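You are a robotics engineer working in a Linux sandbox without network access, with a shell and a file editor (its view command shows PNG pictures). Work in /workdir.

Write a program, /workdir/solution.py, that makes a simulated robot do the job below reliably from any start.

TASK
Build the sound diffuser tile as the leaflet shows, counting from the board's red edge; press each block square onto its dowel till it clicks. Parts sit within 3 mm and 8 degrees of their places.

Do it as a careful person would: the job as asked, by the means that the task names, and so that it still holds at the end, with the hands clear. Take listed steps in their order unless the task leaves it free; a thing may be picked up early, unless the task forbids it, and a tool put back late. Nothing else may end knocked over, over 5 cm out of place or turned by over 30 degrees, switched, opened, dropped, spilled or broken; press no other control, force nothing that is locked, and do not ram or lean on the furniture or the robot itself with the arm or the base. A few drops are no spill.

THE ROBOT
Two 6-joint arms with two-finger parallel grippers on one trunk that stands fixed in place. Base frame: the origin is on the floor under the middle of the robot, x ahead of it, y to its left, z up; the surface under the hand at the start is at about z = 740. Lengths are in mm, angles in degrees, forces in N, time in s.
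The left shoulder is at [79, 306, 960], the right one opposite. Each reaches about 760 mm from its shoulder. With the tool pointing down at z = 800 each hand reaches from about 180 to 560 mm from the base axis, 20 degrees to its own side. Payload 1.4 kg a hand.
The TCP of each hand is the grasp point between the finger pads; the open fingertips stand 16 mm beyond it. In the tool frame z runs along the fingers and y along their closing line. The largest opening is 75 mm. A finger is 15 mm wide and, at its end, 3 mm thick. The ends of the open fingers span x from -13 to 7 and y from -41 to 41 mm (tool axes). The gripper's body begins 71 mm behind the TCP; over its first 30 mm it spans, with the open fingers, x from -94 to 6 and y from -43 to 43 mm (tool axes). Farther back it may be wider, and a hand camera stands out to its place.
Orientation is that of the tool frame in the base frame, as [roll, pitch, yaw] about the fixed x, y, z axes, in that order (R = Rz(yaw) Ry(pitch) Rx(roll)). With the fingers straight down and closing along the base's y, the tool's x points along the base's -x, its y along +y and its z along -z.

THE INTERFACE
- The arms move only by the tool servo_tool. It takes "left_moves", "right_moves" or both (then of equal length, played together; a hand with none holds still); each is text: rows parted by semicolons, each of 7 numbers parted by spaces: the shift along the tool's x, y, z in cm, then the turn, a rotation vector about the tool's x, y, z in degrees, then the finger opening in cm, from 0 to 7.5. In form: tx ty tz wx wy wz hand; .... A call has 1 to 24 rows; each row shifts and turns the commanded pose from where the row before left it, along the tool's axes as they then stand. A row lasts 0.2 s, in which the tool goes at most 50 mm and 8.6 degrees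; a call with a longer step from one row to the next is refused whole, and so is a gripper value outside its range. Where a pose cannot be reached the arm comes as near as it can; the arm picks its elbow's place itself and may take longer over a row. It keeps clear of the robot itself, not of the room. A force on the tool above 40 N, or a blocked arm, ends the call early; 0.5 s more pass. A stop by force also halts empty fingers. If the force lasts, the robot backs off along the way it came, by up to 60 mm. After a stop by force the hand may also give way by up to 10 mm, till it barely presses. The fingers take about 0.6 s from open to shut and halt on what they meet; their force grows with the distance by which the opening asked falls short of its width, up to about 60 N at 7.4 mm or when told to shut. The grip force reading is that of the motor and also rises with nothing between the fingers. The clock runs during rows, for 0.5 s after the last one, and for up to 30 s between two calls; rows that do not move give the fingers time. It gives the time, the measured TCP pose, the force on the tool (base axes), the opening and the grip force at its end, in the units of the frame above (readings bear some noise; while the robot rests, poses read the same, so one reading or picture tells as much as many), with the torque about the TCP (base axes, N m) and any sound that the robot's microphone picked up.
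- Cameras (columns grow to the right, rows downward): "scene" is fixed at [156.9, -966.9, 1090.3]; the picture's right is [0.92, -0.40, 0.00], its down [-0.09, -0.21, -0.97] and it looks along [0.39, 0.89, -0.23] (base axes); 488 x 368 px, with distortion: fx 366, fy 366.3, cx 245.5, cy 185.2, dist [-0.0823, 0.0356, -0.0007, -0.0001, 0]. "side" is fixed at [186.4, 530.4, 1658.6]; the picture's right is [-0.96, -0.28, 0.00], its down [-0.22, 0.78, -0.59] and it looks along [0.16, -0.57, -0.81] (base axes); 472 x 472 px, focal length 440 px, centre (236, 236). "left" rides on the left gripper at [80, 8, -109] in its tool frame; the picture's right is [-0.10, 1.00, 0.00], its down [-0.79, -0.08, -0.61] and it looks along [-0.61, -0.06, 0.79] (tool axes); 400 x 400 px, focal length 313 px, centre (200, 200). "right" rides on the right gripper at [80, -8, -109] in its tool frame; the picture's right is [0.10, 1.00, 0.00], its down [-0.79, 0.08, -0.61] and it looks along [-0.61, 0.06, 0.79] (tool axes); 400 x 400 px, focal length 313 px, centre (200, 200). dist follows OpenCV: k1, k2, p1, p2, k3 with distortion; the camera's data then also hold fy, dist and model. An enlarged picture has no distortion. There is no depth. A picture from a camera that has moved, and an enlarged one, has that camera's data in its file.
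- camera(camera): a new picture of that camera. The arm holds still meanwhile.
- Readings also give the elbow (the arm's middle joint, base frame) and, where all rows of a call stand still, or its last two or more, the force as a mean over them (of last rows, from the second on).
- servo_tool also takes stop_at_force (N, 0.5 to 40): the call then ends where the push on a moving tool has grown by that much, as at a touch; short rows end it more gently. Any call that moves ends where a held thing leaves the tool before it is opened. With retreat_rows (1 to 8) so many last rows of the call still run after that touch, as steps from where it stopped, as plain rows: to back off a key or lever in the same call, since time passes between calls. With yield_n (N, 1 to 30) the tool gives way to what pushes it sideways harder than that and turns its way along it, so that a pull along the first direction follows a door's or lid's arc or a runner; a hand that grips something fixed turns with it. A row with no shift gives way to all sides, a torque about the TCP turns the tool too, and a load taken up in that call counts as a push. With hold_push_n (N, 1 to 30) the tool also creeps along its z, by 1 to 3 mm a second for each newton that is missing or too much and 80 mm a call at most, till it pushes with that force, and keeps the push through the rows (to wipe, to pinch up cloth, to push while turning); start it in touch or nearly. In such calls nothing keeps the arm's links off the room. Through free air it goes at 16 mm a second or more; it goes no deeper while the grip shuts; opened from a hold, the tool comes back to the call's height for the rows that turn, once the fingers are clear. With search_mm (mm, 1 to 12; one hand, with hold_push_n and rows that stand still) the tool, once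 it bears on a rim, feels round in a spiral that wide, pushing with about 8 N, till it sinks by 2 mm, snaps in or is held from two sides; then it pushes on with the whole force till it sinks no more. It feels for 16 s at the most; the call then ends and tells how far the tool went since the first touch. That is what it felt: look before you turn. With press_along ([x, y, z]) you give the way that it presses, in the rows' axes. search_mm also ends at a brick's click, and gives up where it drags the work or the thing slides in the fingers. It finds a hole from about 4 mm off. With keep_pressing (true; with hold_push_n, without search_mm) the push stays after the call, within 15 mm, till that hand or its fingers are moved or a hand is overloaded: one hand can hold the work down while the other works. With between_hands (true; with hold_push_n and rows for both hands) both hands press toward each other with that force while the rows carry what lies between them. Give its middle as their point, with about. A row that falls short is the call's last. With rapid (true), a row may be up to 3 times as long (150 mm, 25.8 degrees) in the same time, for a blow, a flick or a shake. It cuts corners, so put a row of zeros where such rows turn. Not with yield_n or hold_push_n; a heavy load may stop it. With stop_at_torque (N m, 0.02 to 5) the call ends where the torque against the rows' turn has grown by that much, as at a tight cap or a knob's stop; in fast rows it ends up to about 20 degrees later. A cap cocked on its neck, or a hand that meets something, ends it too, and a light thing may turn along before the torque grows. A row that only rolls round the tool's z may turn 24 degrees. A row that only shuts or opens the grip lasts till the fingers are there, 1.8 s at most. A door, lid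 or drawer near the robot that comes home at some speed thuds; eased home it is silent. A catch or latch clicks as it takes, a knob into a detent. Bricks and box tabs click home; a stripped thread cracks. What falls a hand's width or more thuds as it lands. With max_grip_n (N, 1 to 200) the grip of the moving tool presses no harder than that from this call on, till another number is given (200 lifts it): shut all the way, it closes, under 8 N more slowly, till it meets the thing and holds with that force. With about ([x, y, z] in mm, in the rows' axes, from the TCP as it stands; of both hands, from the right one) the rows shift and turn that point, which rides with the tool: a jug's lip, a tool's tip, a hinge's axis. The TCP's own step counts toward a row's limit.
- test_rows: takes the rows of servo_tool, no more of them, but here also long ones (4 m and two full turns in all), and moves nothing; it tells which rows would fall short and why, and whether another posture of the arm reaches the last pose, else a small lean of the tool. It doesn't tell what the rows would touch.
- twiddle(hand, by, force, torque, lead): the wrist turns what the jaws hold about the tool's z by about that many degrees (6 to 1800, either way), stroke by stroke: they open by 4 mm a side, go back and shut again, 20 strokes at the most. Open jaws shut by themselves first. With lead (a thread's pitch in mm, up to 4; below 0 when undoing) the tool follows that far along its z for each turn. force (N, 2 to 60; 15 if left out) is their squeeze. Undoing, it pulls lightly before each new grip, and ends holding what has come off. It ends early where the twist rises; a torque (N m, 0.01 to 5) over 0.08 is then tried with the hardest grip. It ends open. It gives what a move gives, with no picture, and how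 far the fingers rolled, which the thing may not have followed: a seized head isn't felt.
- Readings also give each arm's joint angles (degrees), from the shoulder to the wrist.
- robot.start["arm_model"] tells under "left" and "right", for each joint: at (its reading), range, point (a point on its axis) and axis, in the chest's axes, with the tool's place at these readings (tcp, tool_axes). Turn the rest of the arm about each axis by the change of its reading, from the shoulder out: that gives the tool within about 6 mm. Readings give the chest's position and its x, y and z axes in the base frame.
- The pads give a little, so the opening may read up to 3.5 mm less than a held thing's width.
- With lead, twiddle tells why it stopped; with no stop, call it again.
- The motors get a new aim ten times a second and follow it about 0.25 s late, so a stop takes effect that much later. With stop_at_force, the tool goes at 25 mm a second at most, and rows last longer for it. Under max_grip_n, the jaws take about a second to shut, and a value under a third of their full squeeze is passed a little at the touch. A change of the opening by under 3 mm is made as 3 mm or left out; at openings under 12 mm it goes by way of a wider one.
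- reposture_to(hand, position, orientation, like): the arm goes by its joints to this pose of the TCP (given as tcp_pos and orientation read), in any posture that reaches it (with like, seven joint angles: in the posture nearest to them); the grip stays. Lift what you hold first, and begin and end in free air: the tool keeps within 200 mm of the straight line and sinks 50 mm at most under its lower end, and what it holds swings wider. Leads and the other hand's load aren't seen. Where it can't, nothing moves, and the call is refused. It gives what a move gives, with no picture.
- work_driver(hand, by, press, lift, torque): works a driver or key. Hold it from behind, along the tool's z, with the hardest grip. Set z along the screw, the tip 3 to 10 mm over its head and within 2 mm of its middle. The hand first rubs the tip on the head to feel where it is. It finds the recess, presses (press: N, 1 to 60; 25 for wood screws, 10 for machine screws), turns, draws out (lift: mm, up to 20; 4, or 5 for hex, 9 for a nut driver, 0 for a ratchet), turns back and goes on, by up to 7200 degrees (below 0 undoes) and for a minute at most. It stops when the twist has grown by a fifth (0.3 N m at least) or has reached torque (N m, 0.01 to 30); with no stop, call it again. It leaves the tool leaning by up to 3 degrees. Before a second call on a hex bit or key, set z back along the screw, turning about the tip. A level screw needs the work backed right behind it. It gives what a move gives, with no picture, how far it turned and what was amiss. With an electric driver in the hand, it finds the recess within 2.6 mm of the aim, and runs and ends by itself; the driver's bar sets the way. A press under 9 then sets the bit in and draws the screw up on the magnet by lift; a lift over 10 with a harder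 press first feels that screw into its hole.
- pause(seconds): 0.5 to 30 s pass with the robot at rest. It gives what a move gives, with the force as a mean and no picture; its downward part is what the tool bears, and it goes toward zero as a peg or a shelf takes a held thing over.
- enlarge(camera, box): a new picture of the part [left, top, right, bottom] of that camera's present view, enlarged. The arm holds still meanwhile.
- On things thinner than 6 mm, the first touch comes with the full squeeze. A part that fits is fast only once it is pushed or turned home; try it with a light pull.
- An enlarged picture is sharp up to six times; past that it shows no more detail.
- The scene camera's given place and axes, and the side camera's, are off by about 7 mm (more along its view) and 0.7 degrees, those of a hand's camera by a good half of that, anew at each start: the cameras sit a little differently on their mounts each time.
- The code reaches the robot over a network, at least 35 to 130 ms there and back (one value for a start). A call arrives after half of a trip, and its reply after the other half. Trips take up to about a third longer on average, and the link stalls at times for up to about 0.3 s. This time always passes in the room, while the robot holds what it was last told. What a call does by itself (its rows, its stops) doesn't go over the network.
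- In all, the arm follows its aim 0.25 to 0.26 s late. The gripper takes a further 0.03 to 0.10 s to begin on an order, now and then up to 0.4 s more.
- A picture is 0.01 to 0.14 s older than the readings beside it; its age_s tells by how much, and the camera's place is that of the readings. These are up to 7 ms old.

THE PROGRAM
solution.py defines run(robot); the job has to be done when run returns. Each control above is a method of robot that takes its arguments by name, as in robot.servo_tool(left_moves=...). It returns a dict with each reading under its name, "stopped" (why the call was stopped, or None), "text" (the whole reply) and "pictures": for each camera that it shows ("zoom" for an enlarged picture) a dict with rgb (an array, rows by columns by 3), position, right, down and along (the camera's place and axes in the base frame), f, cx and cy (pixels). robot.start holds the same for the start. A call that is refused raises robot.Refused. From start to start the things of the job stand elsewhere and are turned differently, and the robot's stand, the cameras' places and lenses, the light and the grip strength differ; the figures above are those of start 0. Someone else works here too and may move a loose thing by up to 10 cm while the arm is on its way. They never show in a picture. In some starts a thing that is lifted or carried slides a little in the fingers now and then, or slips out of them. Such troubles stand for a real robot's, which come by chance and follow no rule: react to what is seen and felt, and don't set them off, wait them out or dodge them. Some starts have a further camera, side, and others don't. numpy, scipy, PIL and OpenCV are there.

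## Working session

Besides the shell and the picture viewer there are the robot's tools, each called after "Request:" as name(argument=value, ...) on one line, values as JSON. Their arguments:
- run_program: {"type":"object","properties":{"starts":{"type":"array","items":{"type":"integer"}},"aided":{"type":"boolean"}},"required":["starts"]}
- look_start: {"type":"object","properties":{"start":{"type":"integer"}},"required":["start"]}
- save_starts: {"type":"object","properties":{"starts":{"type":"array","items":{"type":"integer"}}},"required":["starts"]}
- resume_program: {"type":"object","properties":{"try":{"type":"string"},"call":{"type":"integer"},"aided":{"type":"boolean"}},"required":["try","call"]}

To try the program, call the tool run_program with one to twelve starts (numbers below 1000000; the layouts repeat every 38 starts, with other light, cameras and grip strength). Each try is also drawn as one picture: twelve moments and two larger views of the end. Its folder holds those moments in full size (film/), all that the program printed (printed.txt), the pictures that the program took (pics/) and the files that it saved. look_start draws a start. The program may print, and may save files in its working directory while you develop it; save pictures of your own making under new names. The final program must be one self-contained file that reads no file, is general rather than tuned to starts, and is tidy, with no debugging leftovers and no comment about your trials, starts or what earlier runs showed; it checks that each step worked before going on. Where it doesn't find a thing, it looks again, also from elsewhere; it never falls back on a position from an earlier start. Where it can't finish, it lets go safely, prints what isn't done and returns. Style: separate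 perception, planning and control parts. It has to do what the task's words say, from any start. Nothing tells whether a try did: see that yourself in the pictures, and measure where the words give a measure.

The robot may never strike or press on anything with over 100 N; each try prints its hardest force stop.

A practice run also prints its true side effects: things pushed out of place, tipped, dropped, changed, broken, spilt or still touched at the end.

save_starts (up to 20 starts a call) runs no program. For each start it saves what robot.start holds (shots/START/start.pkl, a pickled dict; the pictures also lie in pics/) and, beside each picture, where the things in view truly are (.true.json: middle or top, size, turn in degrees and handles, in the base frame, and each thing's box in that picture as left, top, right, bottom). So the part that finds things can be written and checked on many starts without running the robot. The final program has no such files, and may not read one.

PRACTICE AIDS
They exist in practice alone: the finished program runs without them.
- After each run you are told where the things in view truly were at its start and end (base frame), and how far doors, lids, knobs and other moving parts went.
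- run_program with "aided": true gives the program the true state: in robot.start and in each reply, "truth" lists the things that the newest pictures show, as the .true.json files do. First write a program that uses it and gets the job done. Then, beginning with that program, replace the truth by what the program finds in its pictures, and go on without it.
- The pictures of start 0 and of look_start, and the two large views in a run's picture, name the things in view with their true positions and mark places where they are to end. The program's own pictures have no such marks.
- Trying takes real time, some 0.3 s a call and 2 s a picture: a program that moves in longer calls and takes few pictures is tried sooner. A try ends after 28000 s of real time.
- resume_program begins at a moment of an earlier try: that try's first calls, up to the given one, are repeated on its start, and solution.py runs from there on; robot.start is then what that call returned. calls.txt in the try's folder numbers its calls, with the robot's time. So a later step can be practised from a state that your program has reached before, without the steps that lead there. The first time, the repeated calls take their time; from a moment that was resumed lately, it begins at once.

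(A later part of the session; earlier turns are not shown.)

View /workdir/view/a.png

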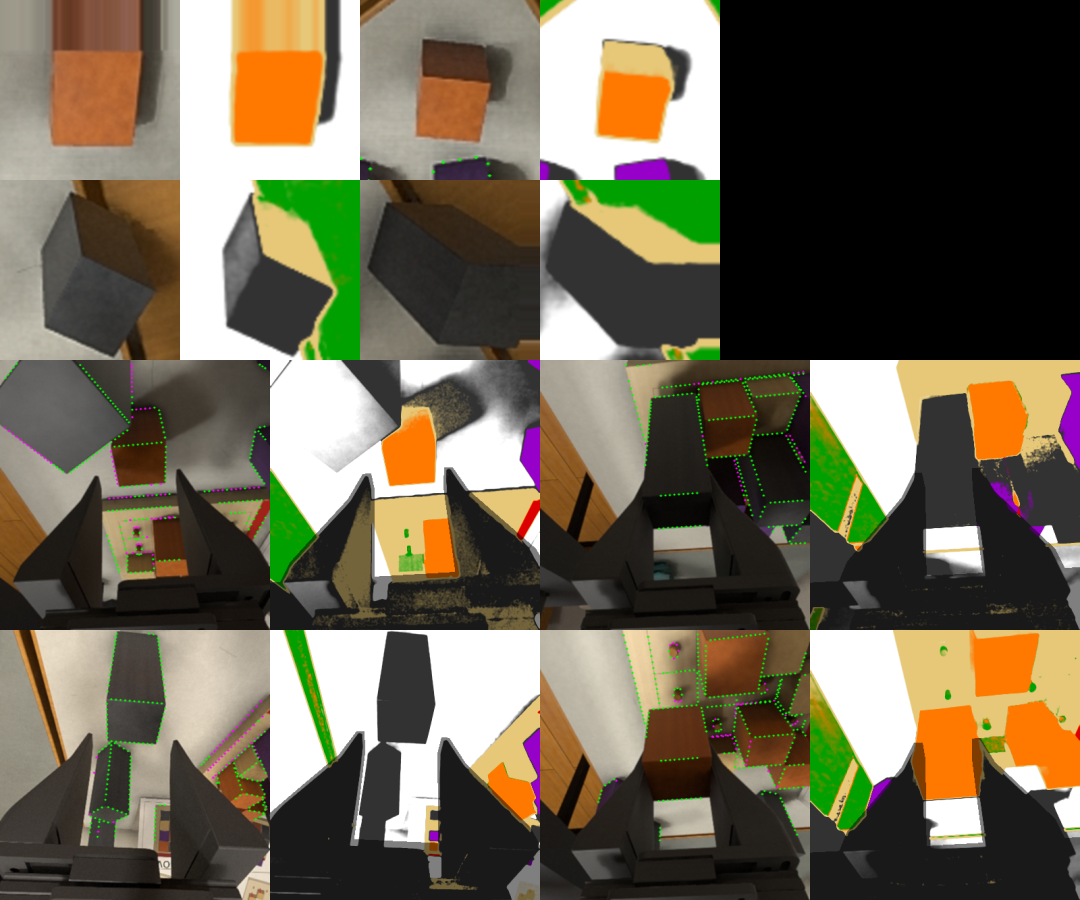

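```bash
cd /workdir && wc -l src/*.py && cat src/0_base.py src/1_view.py
```

```text
   244 src/0_base.py
   598 src/1_view.py
   228 src/2_find.py
   401 src/3_planning.py
   139 src/4_control.py
   449 src/5_job.py
    90 src/9_dev.py
  2149 total
"""Build the sound diffuser tile: read the leaflet, then press every block onto its dowel.

The parts, in order: geometry, robot model, perception, planning, control, the job.
Lengths are in mm, angles in radians unless a name or a comment says degrees.
"""
import functools
import itertools
from collections import Counter, namedtuple

import cv2
import numpy as np
from scipy.spatial.transform import Rotation

TABLE_Z = 740.0
BLOCK_WIDTH = 38.0
BLOCK_HEIGHTS = {"beige": 30.0, "orange": 55.0, "purple": 80.0, "grey": 105.0}  # leaflet's order
BOARD_SIZE = (200.0, 200.0, 20.0)  # the red edge lies at the board's +y
RED_WIDTH = 13.4
PITCH = 40.0
DOWEL_RADIUS, DOWEL_HEIGHT = 4.0, 12.0
CELLS = list(itertools.product(range(4), range(4)))  # (row from the red edge, column)
LEAFLET_SIZE = (420.0, 297.0, 4.0)
LEAFLET_LEAN = np.radians(30.0)
PLAN_MIDDLE, PLAN_SCALE = (127.5, -85.5), 0.52  # the leaflet's view "from above"


# ======================================================================================
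# Geometry
# ======================================================================================

def rot_x(angle):
    c, s = np.cos(angle), np.sin(angle)
    return np.array([[1.0, 0, 0], [0, c, -s], [0, s, c]])


def rot_y(angle):
    c, s = np.cos(angle), np.sin(angle)
    return np.array([[c, 0, s], [0, 1.0, 0], [-s, 0, c]])


def rot_z(angle):
    c, s = np.cos(angle), np.sin(angle)
    return np.array([[c, -s, 0], [s, c, 0], [0, 0, 1.0]])


def make_pose(position=(0, 0, 0), rotation=None):
    pose = np.eye(4)
    pose[:3, 3] = position
    if rotation is not None:
        pose[:3, :3] = rotation
    return pose


def inverse(pose):
    back = pose[:3, :3].T
    return make_pose(-back @ pose[:3, 3], back)


def from_step(step):
    """The pose given by a shift and a rotation vector."""
    return make_pose(step[:3], cv2.Rodrigues(np.array(step[3:6], float))[0])


def to_step(pose):
    return np.r_[pose[:3, 3], Rotation.from_matrix(pose[:3, :3]).as_rotvec()]


def shifted(pose, shift):
    return make_pose(pose[:3, 3] + shift, pose[:3, :3])


def raised(pose, height):
    return shifted(pose, (0, 0, height))


def transform(pose, points):
    return np.asarray(points, float) @ pose[:3, :3].T + pose[:3, 3]


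def adjoint(pose):
    """Carries a small motion given in the pose's own axes over to the base frame."""
    result = np.zeros((6, 6))
    result[:3, :3] = result[3:, 3:] = pose[:3, :3]
    result[:3, 3:] = np.cross(pose[:3, 3], pose[:3, :3].T).T
    return result


def unit(vectors):
    return vectors / np.maximum(np.linalg.norm(vectors, axis=-1, keepdims=True), 1e-9)


def spread(mm, degrees):
    """Standard deviations of a pose, each given as one number or per axis."""
    return np.r_[np.broadcast_to(mm, 3), np.radians(np.broadcast_to(degrees, 3))]


def box_corners(size):
    return np.array(list(itertools.product((-0.5, 0.5), repeat=3))) * size


def cell_point(cell, height=0.0):
    """The middle of a cell, so high over the board's top, in the board's axes."""
    row, column = cell
    return np.array([(column - 1.5) * PITCH, (1.5 - row) * PITCH, BOARD_SIZE[2] / 2 + height])


# ======================================================================================
# Robot model
# ======================================================================================

SIDES = {"left": 1.0, "right": -1.0}
TOOL_DOWN = np.diag([-1.0, 1.0, -1.0])
# Joint angles count from the posture with the upper arm upright and the tool straight down.
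JOINT_LOW = np.radians([-148, -88, -88, -178, -88, -118])
JOINT_HIGH = np.radians([148, 118, 85, -2, 88, 118])
JOINT_STIFFNESS = np.array([80.0, 80.0, 80.0, 10.0, 10.0, 10.0]) * 1000  # N mm per radian
UPPER_ARM, FOREARM, WRIST_DROP = 264.0, (245.0, 0.0, 60.0), 74.0
WRIST_IN_TOOL = np.array([-44.0, 0.0, -166.3])
LEAST_BEND = np.radians(13.0)
FULL_OPENING = 75.0
FINGER_FRONT = 6.5
# A finger's cross sections in the tool frame: z, rear x, inner and outer y beyond the pad.
FINGER_SECTIONS = np.array([(16.0, -6.5, 0.0, 2.5), (-10.5, -28.0, 0.7, 7.3),
                            (-36.0, -54.0, 2.4, 17.9), (-52.0, -94.0, 4.0, 24.5),
                            (-72.0, -94.0, 4.0, 24.5)])


def finger_corners(sign, opening, section):
    z, rear, inner, outer = section
    return np.array([(x, sign * (opening / 2 + y), z) for x, y in
                     ((FINGER_FRONT, inner), (FINGER_FRONT, outer), (rear, outer), (rear, inner))])


def tool_rotation(yaw, tilt):
    """Fingers leaning by tilt toward the direction yaw; the closing line stays level."""
    return rot_z(yaw) @ rot_y(-tilt) @ TOOL_DOWN


def read_tool_pose(reply, side):
    rotation = Rotation.from_euler("xyz", reply[side + "_orientation"], degrees=True)
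    return make_pose(reply[side + "_tcp_pos"], rotation.as_matrix())


def read_camera_pose(picture):
    u, _, v = np.linalg.svd(np.array([picture["right"], picture["down"], picture["along"]]).T)
    return make_pose(picture["position"], u @ v)


class ArmModel:
    """An arm's kinematics, and the errors between its readings and where it truly is.

    The errors are joint offsets, the place of the arm's foot, the camera's seat on the
    tool and the play of the joints, six numbers each. The scene's filter estimates them.
    """
    OFFSETS, FOOT, SEAT, PLAY = (slice(i, i + 6) for i in range(0, 24, 6))
    PRIOR = np.r_[np.radians([0.7, 0.8, 0.8, 3, 3, 3]), spread([12, 6, 4], 0.7), spread(4.5, 0.35),
                  np.radians([0.06, 0.08, 0.1, 0.17, 0.17, 0.13])]

    def __init__(self, side, start):
        self.side, self.sign = side, SIDES[side]
        self.foot = make_pose((60.0, 300.0 * self.sign, round(start["chest position"][2])))
        self.mount = (inverse(read_tool_pose(start, side))
                      @ read_camera_pose(start["pictures"][side]))
        self.errors = np.zeros(24)
        self.neutral = None

    def links(self, joints):
        """The frames of the six joints and of the tool."""
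        steps = (((0, 0, 0), rot_z(joints[0])), ((20, 0, 0), rot_y(joints[1])),
                 ((0, 0, UPPER_ARM), rot_y(joints[2])), (FOREARM, rot_y(joints[3])),
                 ((0, 0, -WRIST_DROP), rot_x(joints[4])), ((0, 0, 0), rot_z(joints[5])),
                 (WRIST_IN_TOOL, TOOL_DOWN))
        frames = [self.foot]
        for position, rotation in steps:
            frames.append(frames[-1] @ make_pose(position, rotation))
        return frames[1:]

    def solve(self, pose):
        """The joint angles at which the readings give this pose, or the nearest ones."""
        wrist = transform(pose, WRIST_IN_TOOL) - self.foot[:3, 3]
        swing = np.arctan2(wrist[1], wrist[0])
        m = rot_z(-swing) @ pose[:3, :3] @ TOOL_DOWN
        pitch = np.arctan2(m[0, 2], m[2, 2])
        out = np.hypot(wrist[0], wrist[1]) - 20 + WRIST_DROP * np.sin(pitch)
        up = wrist[2] + WRIST_DROP * np.cos(pitch)
        fore = np.hypot(FOREARM[0], FOREARM[2])
        cosine = (out ** 2 + up ** 2 - UPPER_ARM ** 2 - fore ** 2) / (2 * UPPER_ARM * fore)
        bend = np.arccos(min(1.0, max(-1.0, cosine)))
        shoulder = np.arctan2(out, up) - np.arctan2(fore * np.sin(bend),
                                                    UPPER_ARM + fore * np.cos(bend))
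        elbow = bend - np.arctan2(FOREARM[0], FOREARM[2])
        return np.array([swing, shoulder, elbow, pitch - shoulder - elbow,
                         np.arcsin(min(1.0, max(-1.0, -m[1, 2]))), np.arctan2(m[1, 0], m[1, 1])])

    @staticmethod
    def reserve(joints):
        """How far the posture is from the joints' ends and from full stretch, in degrees."""
        stretch = joints[2] + np.arctan2(FOREARM[0], FOREARM[2]) - LEAST_BEND
        return np.degrees(min(np.min(joints - JOINT_LOW), np.min(JOINT_HIGH - joints), stretch))

    def reaches(self, true_pose, reserve):
        return self.reserve(self.joints_for(true_pose)) >= reserve

    def _foot_error(self):
        error = from_step(self.errors[self.FOOT])
        error[:3, 3] += self.foot[:3, 3] - error[:3, :3] @ self.foot[:3, 3]
        return error

    def true_links(self, joints):
        error = self._foot_error()
        return [error @ frame for frame in
                self.links(joints + self.errors[self.OFFSETS] + self.errors[self.PLAY])]

    def true_tool(self, joints):
        return self.true_links(joints)[-1]

    def true_mount(self):
        return from_step(self.errors[self.SEAT]) @ self.mount

    def joints_for(self, true_pose):
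        """The joint readings at which the tool truly has this pose."""
        joints = self.solve(inverse(self._foot_error()) @ true_pose)
        return joints - self.errors[self.OFFSETS] - self.errors[self.PLAY]

    def joint_motions(self, joints):
        """Columns: the motion of the tool, in the base frame, per radian of each joint."""
        frames = self.true_links(joints)
        axes = np.array([frame[:3, axis] for frame, axis in zip(frames, (2, 1, 1, 1, 0, 2))])
        return np.c_[np.cross([frame[:3, 3] for frame in frames[:6]], axes), axes].T

    def error_motions(self, joints):
        """How the tool and the camera move with each of the errors."""
        by_joint = self.joint_motions(joints)
        tool = np.c_[by_joint, adjoint(self.foot), np.zeros((6, 6)), by_joint]
        camera = tool.copy()
        camera[:, self.SEAT] = adjoint(self.true_tool(joints))
        return tool, camera

    def lead(self, joints, point, force):
        """How far the soft joints' aims must lead for the tool to exert a force at a point."""
        wrench = np.r_[force, np.cross(point, force)]
        return wrench @ self.joint_motions(joints) / JOINT_STIFFNESS


# ======================================================================================
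# Perception
# ======================================================================================

COLOURS = ("beige", "orange", "purple", "grey", "red", "dowel", "pale")
BEIGE, ORANGE, PURPLE, GREY, RED, DOWEL, PALE = range(len(COLOURS))
OUTLINE, CREASE, THIN_LINE, SHEEN = range(4)
GRAZING = 0.35  # a face seen more obliquely than this sine mirrors the table and loses its colour

Marks = namedtuple("Marks", "point along outward colour form length")
Hits = namedtuple("Hits", "body depth facing")


def ramp(values, low, high):
    return np.clip((values - low) / (high - low), 0.0, 1.0)


class View:
    """One picture of a hand camera, with its pixels sorted into the colours of the job."""

    def __init__(self, arm, picture, opening):
        self.arm, self.opening = arm, opening
        self.picture, self.truth = picture, REC and REC.last and REC.last.get("truth")  # DEV
        self.rgb = np.asarray(picture["rgb"], np.float32)
        self.size = np.array(self.rgb.shape[1::-1])
        self.focal = picture["f"]
        self.middle = np.array([picture["cx"], picture["cy"]]) - 0.5
        self.joints = arm.solve(read_camera_pose(picture) @ inverse(arm.mount))
        self.place()
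        gripper = self._gripper_mask()
        margin = 2 * int(self.focal / 90) + 1
        self.free = cv2.dilate(gripper, np.ones((margin, margin), np.uint8)) == 0
        self.colours = self._sort_colours(gripper)

    def place(self):
        """Take the true poses of the tool and the camera from the arm's model."""
        self.tool = self.arm.true_tool(self.joints)
        self.camera = self.tool @ self.arm.true_mount()

    def to_camera(self, points):
        return (points - self.camera[:3, 3]) @ self.camera[:3, :3]

    def project(self, points):
        seen = self.to_camera(points)
        return seen[..., :2] / np.maximum(seen[..., 2:], 1.0) * self.focal + self.middle

    def sensitivity(self, points, normals):
        """Rows: pixels along the normal per motion of the point's body in the base frame."""
        seen = self.to_camera(points)
        slope = np.c_[normals, -np.sum(normals * seen[:, :2], axis=1) / seen[:, 2]]
        slope = slope * (self.focal / seen[:, 2:]) @ self.camera[:3, :3].T
        return np.c_[slope, np.cross(points, slope)]

    def rays(self, pixels):
        slopes = (pixels - self.middle) / self.focal
        return np.c_[slopes, np.ones(len(pixels))] @ self.camera[:3, :3].T

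    def inside(self, pixels, border=0):
        return np.all((pixels >= border) & (pixels <= self.size - 1 - border), axis=-1)

    def at(self, image, pixels):
        index = np.clip(np.rint(pixels), 0, self.size - 1).astype(int)
        return image[index[..., 1], index[..., 0]]

    def shows(self, pixels):
        return self.inside(pixels) & self.at(self.free, pixels)

    def flatten(self, image, origin, across, down, shape):
        """The image as it lies on a plane: pixel (i, j) is at origin + j across + i down."""
        lens = np.array([[self.focal, 0, self.middle[0]], [0, self.focal, self.middle[1]],
                         [0, 0, 1]])
        plane = np.array([across, down, origin - self.camera[:3, 3]], float).T
        warp = lens @ self.camera[:3, :3].T @ plane
        flat = cv2.warpPerspective(image.astype(np.float32), warp, (shape[1], shape[0]),
                                   flags=cv2.INTER_LINEAR | cv2.WARP_INVERSE_MAP)
        rows, columns = np.ogrid[:shape[0], :shape[1]]
        flat[warp[2, 0] * columns + warp[2, 1] * rows + warp[2, 2] < 10] = 0
        return flat

    def _gripper_mask(self):
        pieces = [box_corners((101, 150, 40)) + (-44, 0, -81)]
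        for sign in (-1, 1):
            sections = [finger_corners(sign, self.opening, s) for s in FINGER_SECTIONS]
            pieces += [np.r_[a, b] for a, b in zip(sections, sections[1:])]
        mask = np.zeros(self.rgb.shape[:2], np.uint8)
        for piece in pieces:
            pixels = np.rint(self.project(transform(self.tool, piece))).astype(np.int32)
            cv2.fillConvexPoly(mask, cv2.convexHull(pixels), 1)
        return mask

    def _white_balance(self, tint, light, gripper):
        """The camera's tint on colourless things: first the gripper's, then the table's."""
        if self.arm.neutral is None:
            core = cv2.erode(gripper, np.ones((31, 31), np.uint8)) > 0
            self.arm.neutral = np.median(tint[core], axis=0)
        bright = self.free & (light > 0.5 * np.percentile(light[self.free], 80))
        tints = tint[bright & (self.rgb.max(axis=2) < 250)][::5]
        neutral = self.arm.neutral
        for _ in range(4):
            near = tints[np.linalg.norm(tints - neutral, axis=1) < 0.1]
            if len(near) < 400:
                return self.arm.neutral
            neutral = near.mean(axis=0)
        self.arm.neutral = 0.7 * self.arm.neutral + 0.3 * neutral
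        return neutral

    def _sort_colours(self, gripper):
        smooth = cv2.GaussianBlur(self.rgb, (0, 0), 0.8)
        logs, light = np.log(smooth + 6) + 0.2 * (smooth / 255) ** 4, smooth.mean(axis=2)
< truncated lines 363-541 >
...n hits))


class EdgeMatch:
    """The bodies' unhidden edge points, each paired with the edge found near it in a picture."""
    STEP, FLANK = 0.5, 2.0  # pixels

    def __init__(self, view, bodies, fitted, fingers):
        groups = [(bodies.index(body), body.marks(view)) for body in fitted]
        groups += [(-1, finger_marks(view))] if fingers else []
        marks = join_marks([part for _, parts in groups for part in parts])
        owner = np.concatenate([np.full(len(part.point), index)
                                for index, parts in groups for part in parts])
        pixel = view.project(marks.point)
        along = view.project(marks.point + 0.1 * marks.along) - pixel
        normal = unit(along)[:, ::-1] * (1, -1)
        outward = view.project(marks.point + 0.1 * marks.outward) - pixel
        normal *= np.where(np.sum(normal * outward, axis=1) < 0, -1, 1)[:, None]
        half = np.minimum(5 * np.linalg.norm(along, axis=1) * marks.length, 4.0)
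        along = unit(along) * half[:, None]
        depth = view.to_camera(marks.point)[:, 2]
        keep = view.inside(pixel, 5) & (depth > 25)
        for probe in (along, -along, -2.5 * normal, 2.5 * normal):
            other, other_depth, _ = cast(view, bodies, pixel + probe)
            keep &= (owner < 0) | (view.at(view.free, pixel + probe)
                                   & ((other == owner) | (other_depth > depth - 3)))
        behind = np.array([body.colour for body in bodies] + [-1])[other]
        self.contrast = ((marks.form == OUTLINE) & (behind != marks.colour))[keep]
        self.view, self.owner, self.point = view, owner[keep], marks.point[keep]
        self.pixel, self.normal, self.along = pixel[keep], normal[keep], along[keep]
        self.colour, self.form = marks.colour[keep], marks.form[keep]
        self.slack = np.hypot(1.0, 0.35 * view.focal / depth[keep])  # pixels
        self.found, self.weight = self.pixel, np.zeros(len(self.pixel))

    def search(self, reach):
        """Find each point's edge within reach pixels along its normal."""
        flank = int(self.FLANK / self.STEP)
        count = int(np.ceil(reach.max() / self.STEP)) + flank
        offsets = self.STEP * np.arange(-count, count + 1)
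        line = self.pixel[:, None] + offsets[:, None] * self.normal[:, None]
        profile = np.mean([cv2.remap(self.view.rgb, np.float32(line + share * self.along[:, None]),
                                     None, cv2.INTER_LINEAR, borderMode=cv2.BORDER_REPLICATE)
                           for share in np.linspace(-1, 1, 7)], axis=0)
        profile = cv2.GaussianBlur(profile, (7, 1), 1.1)
        light = profile.mean(axis=2)
        level = cv2.blur(light, (13, 1)) + 25
        signal = np.dstack([light, 2 * (profile[..., :2] - profile[..., 1:])])
        step = np.linalg.norm(np.gradient(signal, self.STEP, axis=1), axis=2) / level
        groove = (np.minimum(np.roll(light, 3, 1), np.roll(light, -3, 1)) - light) / level
        ridge = (np.roll(light, 3, 1) + np.roll(light, -3, 1) - 2 * light) / level
        strength = np.where((self.form == THIN_LINE)[:, None], ridge, step)
        index = np.clip(np.rint(line), 0, self.view.size - 1).astype(int)
        own = self.view.colours[index[..., 1], index[..., 0], self.colour[:, None]]
        within, beyond = np.roll(own, flank, 1), np.roll(own, -flank, 1)
        fits = within * np.where(self.contrast[:, None], 1 - 0.7 * beyond, 0.5 + 0.5 * beyond)
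        fits = np.maximum(fits, 0.3 * (self.form == SHEEN)[:, None])
        before, after = np.roll(strength, 1, 1), np.roll(strength, -1, 1)
        peak = (strength >= before) & (strength > after) & (strength > 0.012)
        peak &= (abs(offsets) <= reach[:, None]) & ((self.form != THIN_LINE)[:, None] | (groove > 0))
        quality = peak * fits * abs(strength) / (abs(strength) + 0.05)
        best = np.argmax(quality * np.exp(-0.7 * (offsets / reach[:, None]) ** 2), axis=1)
        pick = np.arange(len(best)), best
        curve = np.minimum(before[pick] - 2 * strength[pick] + after[pick], -1e-9)
        fine = np.clip(0.5 * (before[pick] - after[pick]) / curve, -0.5, 0.5)
        self.found = self.pixel + (offsets[best] + self.STEP * fine)[:, None] * self.normal
        self.weight = np.where(quality[pick] > 0.08, quality[pick], 0.0)

    def misses(self):
        return np.sum((self.found - self.view.project(self.point)) * self.normal, axis=1)


class Sighting(namedtuple("Sighting", "area colour marks edges")):
    """What a picture says of a body: the pixels where it should show, the share of them in
    its colour, the edge points in view and the share of them that lie on an edge."""

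    @property
    def good(self):
        return self.marks >= 8 and self.edges > 0.55 and self.colour + self.edges > 1.35

    @property
    def bad(self):
        return self.area > 900 and self.colour + (self.edges if self.marks >= 8 else self.colour) < 0.9

    @property
    def doubtful(self):
        return self.bad or (self.marks >= 16 and not self.good)


UNSEEN = Sighting(0, 0.0, 0, 0.0)


def tile_sighting(board, sightings):
    """The sighting of the board and the blocks on it, taken as one."""
    area, colour, marks, edges = np.array([UNSEEN] + [
        sighting for body, sighting in sightings.items() if board in (body, body.carrier)]).T
    return Sighting(area.sum(), area @ colour / max(area.sum(), 1),
                    marks.sum(), marks @ edges / max(marks.sum(), 1))


class Scene:
    """The things and both arms' errors, estimated together by an iterated Kalman filter."""
    SLOTS = 22
    EDGE_NOISE = 0.7  # pixels

    def __init__(self, start):
        self.arms = {side: ArmModel(side, start) for side in SIDES}
        self.bodies = []
        self.board = self.leaflet = self.plan = None
        self.covariance = np.diag(np.r_[ArmModel.PRIOR, ArmModel.PRIOR,
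                                        np.zeros(6 * self.SLOTS)] ** 2)

    @property
    def blocks(self):
        return [body for body in self.bodies if isinstance(body, Block)]

    @property
    def loose(self):
        return [block for block in self.blocks if block.carrier is None]

    @property
    def resting(self):
        return [block for block in self.blocks if not isinstance(block.carrier, ArmModel)]

    @property
    def complete(self):
        """Whether the place of every block is known."""
        return bool(self.plan) and len(self.blocks) >= len(self.plan)

    def load(self, arm):
        return next((block for block in self.blocks if block.carrier is arm), None)

    @staticmethod
    def _index(thing):
        if isinstance(thing, ArmModel):
            return np.arange(24) + (0 if thing.side == "left" else 24)
        return np.arange(6) + 48 + 6 * thing.slot

    def add(self, body):
        body.slot = min(set(range(self.SLOTS)) - {other.slot for other in self.bodies})
        self.bodies.append(body)

    def remove(self, body):
        self._fade(self._index(body), 0.0)
        self.bodies.remove(body)

    def assign(self, body, carrier, local):
        """Give the body a new carrier and pose, unrelated to the old ones."""
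        body.carrier, body.local = carrier, local
        self._fade(self._index(body), 0.0)

    def _fade(self, index, share):
        self.covariance[index] *= share
        self.covariance[:, index] *= share

    def doubt(self, body, deviations):
        """Allow for a motion of the body, given along and about its own axes."""
        index = self._index(body)
        self.covariance[index, index] += deviations ** 2

    def doubt_slide(self, body, mm, degrees):
        """Allow for the body's having slid and turned on a level surface."""
        index = self._index(body)
        axes = np.kron(np.eye(2), body.pose()[:3, :3].T) * spread([mm, mm, 0], [0, 0, degrees])
        self.covariance[np.ix_(index, index)] += axes @ axes.T

    def _renew_play(self, view):
        """The joints' play changes from one picture to the next."""
        index, kept = self._index(view.arm)[ArmModel.PLAY], 0.5
        self._fade(index, kept)
        view.arm.errors[ArmModel.PLAY] *= kept
        self.covariance[index, index] += (1 - kept ** 2) * ArmModel.PRIOR[ArmModel.PLAY] ** 2

    def snapshot(self):
        return (self.covariance.copy(), [(arm, arm.errors.copy()) for arm in self.arms.values()],
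                [(body, body.local) for body in self.bodies])

    def restore(self, snapshot):
        covariance, arms, bodies = snapshot
        self.covariance, self.bodies = covariance.copy(), [body for body, _ in bodies]
        for arm, errors in arms:
            arm.errors = errors.copy()
        for body, local in bodies:
            body.local = local

    def present(self, view):
        """The bodies that may show in the view."""
        bodies = []
        for body in self.bodies:
            if body.carrier is view.arm or not isinstance(body.carrier, ArmModel):
                corners = transform(body.pose(view.tool), box_corners(body.size))
                pixels = view.project(corners)
                if (np.all(pixels.max(axis=0) > 0) and np.all(pixels.min(axis=0) < view.size)
                        and view.to_camera(corners)[:, 2].max() > 30):
                    bodies.append(body)
        return bodies

    def _rows(self, view, bodies, owners, slopes):
        """How points of the bodies move in the picture with each number of the state."""
        tool, camera = view.arm.error_motions(view.joints)
        rows = np.zeros((len(slopes), len(self.covariance)))
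        rows[:, self._index(view.arm)] = -slopes @ camera
        for owner in np.unique(owners):
            own = np.flatnonzero(owners == owner)
            carrier = view.arm
            if owner >= 0:
                body, carrier = bodies[owner], bodies[owner].carrier
                rows[np.ix_(own, self._index(body))] = slopes[own] @ adjoint(body.pose(view.tool))
            if carrier is not None:
                motions = tool if carrier is view.arm else adjoint(carrier.pose())
                rows[np.ix_(own, self._index(carrier))] += slopes[own] @ motions
        return rows

    def _apply(self, snapshot, change):
        _, arms, bodies = snapshot
        for arm, errors in arms:
            arm.errors = errors + change[self._index(arm)]
        for body, local in bodies:
            body.local = local @ from_step(change[self._index(body)])

    def align(self, view, body, seen):
        """Shift the state, as a start for a fit, till the body shows where the pose seen does."""
        corners = np.repeat(box_corners(body.size), 2, axis=0)
        normals = np.tile(np.eye(2), (8, 1))
        points = transform(body.pose(view.tool), corners)
        misses = np.sum((view.project(transform(seen, corners)) - view.project(points)) * normals, 1)
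        rows = self._rows(view, [body], np.zeros(16, int), view.sensitivity(points, normals))
        spreads = rows @ self.covariance @ rows.T + 25 * np.eye(16)
        self._apply(self.snapshot(), self.covariance @ rows.T @ np.linalg.solve(spreads, misses))

    def fit(self, view, ignore=(), fingers=False):
        """Bring the state into line with the edges in the view; returns each body's sighting."""
        self._renew_play(view)
        view.place()
        prior, covariance = self.snapshot(), self.covariance
        bodies = self.present(view)
        fitted = [body for body in bodies if body not in ignore]
        if not fitted and not fingers:
            return self._sightings(view, bodies, None)
        change, identity = np.zeros(len(covariance)), np.eye(len(covariance))
        gain, limit = identity, 14.0
        for _ in range(6):
            match = EdgeMatch(view, bodies, fitted, fingers)
            if not len(match.point):
                break
            rows = self._rows(view, bodies, match.owner, view.sensitivity(match.point, match.normal))
            reach = np.minimum(3 * np.sqrt(np.sum(rows @ covariance * rows, axis=1) + 1), limit)
            last, limit = limit <= 2, max(2.0, 0.55 * reach.max())
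            reach = np.maximum(reach, 2 * match.slack)
            match.search(reach)
            misses = match.misses() + rows @ change
            for scale in (0.5, 0.3, 0.2):
                weight = match.weight / (1 + ((misses - rows @ change) / (scale * reach)) ** 2) ** 2
                weighted = rows.T * weight / (self.EDGE_NOISE * match.slack) ** 2
                gain = identity + covariance @ (weighted @ rows)
                change = np.linalg.solve(gain, covariance @ (weighted @ misses))
            self._apply(prior, change)
            view.place()
            match.weight[abs(misses - rows @ change) > match.slack] = 0
            if last:
                break
        covariance = np.linalg.solve(gain, covariance)
        self.covariance = (covariance + covariance.T) / 2
        return self._sightings(view, bodies, match)

    @staticmethod
    def _sightings(view, bodies, match):
        stride = 3
        labels, _, facing = render(view, bodies, stride)
        labels[~view.free[::stride, ::stride] | (facing < GRAZING)] = -1
        colours = view.colours[::stride, ::stride]
        sightings = {}
        for index, body in enumerate(bodies):
            own = colours[labels == index][:, list(body.own_colours)].sum(axis=1)
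            hits = match.weight[match.owner == index] > 0 if match else []
            share = 1.0 if not body.own_colours else float(own.mean()) if len(own) else 0.0
            sightings[body] = Sighting(len(own) * stride ** 2, share, len(hits),
                                       float(np.mean(hits)) if len(hits) else 0.0)
        return sightings

    def observe(self, view, fingers=False):
        """Fit the view; things that don't match get a wider search and are else left out."""
        for block in self.blocks:
            if block.carrier is None:
                self.doubt_slide(block, 0.15, 0.3)
        before = self.snapshot()
        sightings = self.fit(view, fingers=fingers)
        odd = [body for body, sighting in sightings.items() if sighting.doubtful]
        if not odd:
            return sightings
        self.restore(before)
        for body in odd:
            self._widen(body)
        wider = self.fit(view, fingers=fingers)
        failed = [body for body in odd if not wider.get(body, UNSEEN).good]
        if not failed:
            return wider
        self.restore(before)
        for body in set(odd) - set(failed):
            self._widen(body)
        final = self.fit(view, ignore=failed, fingers=fingers)
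        return {**final, **{body: sightings[body] for body in failed}}

    def _widen(self, body):
        if isinstance(body.carrier, ArmModel):
            self.doubt(body, spread(4.0, 6.0))
        elif body.carrier is None:
            self.doubt_slide(body, 5.0, 8.0 if isinstance(body, Block) else 2.0)
        else:
            self.doubt_slide(body, 0.5, 2.0)
```

```bash
cd /workdir && cat src/2_find.py
```

```text
WORK_ORIGIN, WORK_SPAN = np.array([120.0, -620.0]), np.array([800.0, 1240.0])
FARTHEST = 745.0  # from an arm's foot, of a block that it might reach


def flatten_level(view, image, height, scale):
    """The image as it lies on a level plane over the work area: rows along y, columns along x."""
    shape = (int(WORK_SPAN[1] / scale), int(WORK_SPAN[0] / scale))
    return view.flatten(image, np.r_[WORK_ORIGIN, height], (scale, 0, 0), (0, scale, 0), shape)


def turned_grid(radius, scale, yaw):
    """The coordinates of a square template's pixels in axes turned by yaw."""
    ticks = scale * np.arange(-int(radius / scale), int(radius / scale) + 1)
    x, y = np.meshgrid(ticks, ticks)
    return x * np.cos(yaw) + y * np.sin(yaw), y * np.cos(yaw) - x * np.sin(yaw)


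def correlate(image, template):
    return cv2.filter2D(image, -1, template.astype(np.float32), borderType=cv2.BORDER_CONSTANT)


def best_spot(score, scale):
    _, value, _, spot = cv2.minMaxLoc(score)
    return value, scale * np.array(spot, float)


def find_board(views):
    """The board's pose, from its wooden square and red edge, or None."""
    scale, half = 4.0, BOARD_SIZE[0] / 2
    total = 0
    for view in views:
        total = total + np.array([flatten_level(view, layer * view.free, TABLE_Z + BOARD_SIZE[2], scale)
                                  for layer in np.moveaxis(view.colours, 2, 0)])
    shares = total / np.maximum(total.sum(axis=0), 1)
    wood, red = shares[BEIGE] + shares[RED], shares[RED]
    tile = wood + 0.7 * shares[[ORANGE, PURPLE]].sum(axis=0) + 0.3 * shares[GREY] - shares[PALE]
    best = (0.45, None)
    for yaw in np.radians(np.arange(0, 360, 4)):
        x, y = turned_grid(160, scale, yaw)
        edge = np.maximum(abs(x), abs(y))
        square, rim = edge < half, (edge >= half) & (edge < half + 12)
        strip = square & (y > half - RED_WIDTH)
        score = (correlate(tile, 0.7 * square / square.sum())
                 - correlate(wood, 0.3 * rim / rim.sum()) + correlate(red, 0.4 * strip / strip.sum()))
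        value, spot = best_spot(score, scale)
        if value > best[0]:
            middle = np.r_[WORK_ORIGIN + spot, TABLE_Z + BOARD_SIZE[2] / 2]
            best = (value, make_pose(middle, rot_z(yaw)))
    return best[1]


def match_board(scene, view):
    """Fit a view of the board, which may show far from where it is expected; returns whether
    it then matches. If it doesn't, the scene stays as it was."""
    before = scene.snapshot()
    for search in (False, True):
        view.place()
        seen = find_board([view]) if search else None
        if seen is not None:
            scene.align(view, scene.board, seen)
        sighting = tile_sighting(scene.board, scene.fit(view, fingers=view.opening > 70))
        log("board", view.arm.side, search, sighting)  # DEV
        if sighting.marks > 100 and sighting.edges > 0.68:
            return True
        scene.restore(before)
    return False


def find_leaflet(views, board):
    """The pose of the leaflet behind the board, from the outline of its plan, or None."""
    scale, half, shape = 2.5, BOARD_SIZE[0] / 2, (64, 360)
    x, y = (values / PLAN_SCALE for values in turned_grid(66, scale, 0.0))
    edge = np.maximum(abs(x), abs(y))
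    strip = (edge < half) & (y > half - RED_WIDTH)
    templates = (strip, (edge < half) & (edge > 2 * PITCH) & ~strip,
                 (edge > half + 4) & (edge < half + 18) & (y < half))
    layers = [np.dstack([view.colours[..., [RED, BEIGE, PALE]], np.ones(view.free.shape)])
              * view.free[..., None] for view in views]
    best = (0.55, None)
    for gap, yaw in itertools.product(np.arange(90, 240, 6), np.radians([-10, 0, 10])):
        axes = rot_z(yaw - np.pi / 2) @ rot_x(np.pi / 2 - LEAFLET_LEAN)
        origin = np.r_[board.local[:2, 3] + (gap, 0), TABLE_Z] - axes[:, 0] * scale * shape[1] / 2
        total = sum(view.flatten(layer, origin, scale * axes[:, 0], scale * axes[:, 1], shape)
                    for view, layer in zip(views, layers))
        score = sum(correlate(total[..., i] / np.maximum(total[..., 3], 2), part / part.sum())
                    for i, part in enumerate(templates)) / 3
        value, spot = best_spot(score, scale)
        if value > best[0]:
            middle = origin + axes @ np.r_[spot - PLAN_MIDDLE, -LEAFLET_SIZE[2] / 2]
            best = (value, make_pose(middle, axes))
    return best[1]


def in_sight(scene, view, points, body):
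    """Which of a body's points lie in the picture and aren't hidden by other things."""
    pixels = view.project(points)
    depth = cast(view, [other for other in scene.present(view) if other is not body], pixels).depth
    return view.shows(pixels) & (depth > view.to_camera(points)[:, 2])


def colours_at(scene, views, points, body):
    """The mean colour shares at points of a body, over the views that show them, or None."""
    seen = np.concatenate([view.at(view.colours, view.project(points))[in_sight(scene, view, points, body)]
                           for view in views])
    return seen.mean(axis=0) if len(seen) >= len(points) else None


def find_dowels(scene, views):
    """The cells of the board that have a dowel, or None if that isn't plain for some cell."""
    dowels = []
    for cell in CELLS:
        points = transform(scene.board.local, [cell_point(cell, z) for z in (4, 6, 8)])
        shares = colours_at(scene, views, points, scene.board)
        if shares is None or 0.12 < shares[DOWEL] + shares[ORANGE] < 0.35:
            return None
        if shares[DOWEL] + shares[ORANGE] > 0.12:
            dowels.append(cell)
    return dowels


def read_plan(scene, views):
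    """The kind of block that the leaflet shows on each dowel, or None if it isn't plain."""
    patch = np.array(list(itertools.product((-10, 0, 10), (-10, 0, 10), (0,))))
    plan = {}
    for cell in scene.board.dowels:
        points = scene.leaflet.plan_points(cell_point(cell) + patch)
        shares = colours_at(scene, views, points, scene.leaflet)
        if shares is None:
            return None
        votes = shares[[BEIGE, ORANGE, PURPLE, GREY]] + (0, 0, 0, shares[PALE])
        if votes.max() < 0.55:
            return None
        plan[cell] = COLOURS[int(np.argmax(votes))]
    return plan


def block_guesses(scene, views, kind, lying=False):
    """Poses on the table, best first, at which a block would explain left-over pixels."""
    scale, colour, length = 2.0, COLOURS.index(kind), BLOCK_HEIGHTS[kind]
    height, long_side = (BLOCK_WIDTH, length) if lying else (length, BLOCK_WIDTH)
    votes = seen = 0
    for view in views:
        bodies = scene.present(view)
        labels = cv2.resize(np.float32(render(view, bodies).body), tuple(map(int, view.size)),
                            interpolation=cv2.INTER_NEAREST).astype(int)
        hiding = [isinstance(body, Block) or body is scene.leaflet or body.colour == colour
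                  for body in bodies]
        explained = np.zeros(labels.shape)
        for index, body in enumerate(bodies):
            own = view.colours[..., list(body.own_colours)].sum(axis=2) if body.own_colours else 1
            explained += hiding[index] * (labels == index) * ramp(own, 0.1, 0.5)
        unknown, tinted = view.free * (1 - explained), ramp(view.colours[..., colour], 0.1, 0.5)
        top = flatten_level(view, np.dstack([tinted * unknown, unknown]), TABLE_Z + height, scale)
        below = np.maximum(*(flatten_level(view, unknown * (1 - tinted), TABLE_Z + share * height, scale)
                             for share in (0.15, 0.55)))
        votes, seen = votes + top[..., 0] * (1 - 0.6 * below), seen + top[..., 1]
    footprint = np.float32(votes / np.maximum(seen, 1)) ** 2
    yaws = np.radians(np.arange(0, 180 if lying else 90, 10))
    scores = []
    for yaw in yaws:
        x, y = turned_grid(long_side / 2 + 22, scale, yaw)
        edge = np.maximum(abs(x) - long_side / 2, abs(y) - BLOCK_WIDTH / 2)
        face, rim = edge < -1, (edge > 1) & (edge < 8)
        scores.append(correlate(footprint, face / face.sum() - rim / rim.sum()))
    rows, columns = scale * np.indices(footprint.shape)
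    distance = np.min([np.hypot(columns + x, rows + y) for x, y in
                       (WORK_ORIGIN - arm.foot[:2, 3] for arm in scene.arms.values())], axis=0)
    score, turn = np.max(scores, axis=0) * (distance < FARTHEST), np.argmax(scores, axis=0)
    guesses = []
    while len(guesses) < 8:
        _, value, _, spot = cv2.minMaxLoc(score)
        if value < 0.2:
            break
        rotation = rot_z(yaws[turn[spot[::-1]]]) @ rot_y(np.pi / 2 if lying else 0.0)
        guesses.append(make_pose(np.r_[WORK_ORIGIN + scale * np.array(spot), TABLE_Z + height / 2],
                                 rotation))
        cv2.circle(score, spot, int(30 / scale), 0, -1)
    return guesses


def try_block(scene, views, block):
    """Fit a supposed block to the views; returns how well it matches, 0 to 1. Nothing else
    in the scene changes."""
    before, cameras = scene.snapshot(), [(view.tool, view.camera) for view in views]
    scene.add(block)
    scene.doubt_slide(block, 5.0, 8.0)
    corners = transform(block.local, 0.7 * box_corners(block.size))
    worth = {view: np.sum(in_sight(scene, view, corners, block))
             / np.linalg.norm((view.camera[:3, 3] - corners[0]) * (1, 1, 0.6)) for view in views}
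    best = [view for view in sorted(views, key=worth.get, reverse=True)[:4] if worth[view]]
    sightings = [scene.fit(view).get(block, UNSEEN) for view in best]
    scene.restore(before)
    for view, poses in zip(views, cameras):
        view.tool, view.camera = poses
    return sum(s.marks * s.colour * s.edges for s in sightings) / (sum(s.marks for s in sightings) + 12)


def best_block(scene, views, kind, guess):
    """The block that matches the views best near a guessed pose, and how well it does."""
    best = (0.0, None)
    for turn in np.radians([0, 0, 30, -30]):
        block = Block(kind, make_pose(guess[:3, 3], rot_z(turn) @ guess[:3, :3]))
        quality = try_block(scene, views, block)
        if quality > best[0]:
            best, guess = (quality, block), block.local
        if not 0.15 < best[0] < 0.7:
            break
    log("guess", kind, guess[:2, 3], round(best[0], 2))  # DEV
    return best


def find_blocks(scene, views, ghosts=()):
    """Add to the scene the standing blocks seen in the views, as many as the plan needs, but
    none at the places of ghosts. The plainest come first: they explain what hides the others."""
    wanted = Counter(scene.plan.values())
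    for least, kind in itertools.product((0.62, 0.56, 0.5), reversed(BLOCK_HEIGHTS)):
        missing = wanted[kind] - sum(block.kind == kind for block in scene.blocks)
        guesses = block_guesses(scene, views, kind) if missing > 0 else ()
        found = [best_block(scene, views, kind, guess) for guess in guesses]
        for quality, block in sorted(found, key=lambda entry: -entry[0]):
            taken = [other.pose()[:3, 3] for other in scene.resting] + list(ghosts)
            if quality > least and missing and all(
                    np.linalg.norm(place - block.local[:3, 3]) > 28 for place in taken):
                scene.add(block)
                scene.doubt_slide(block, 2.0, 3.0)
                missing -= 1
```

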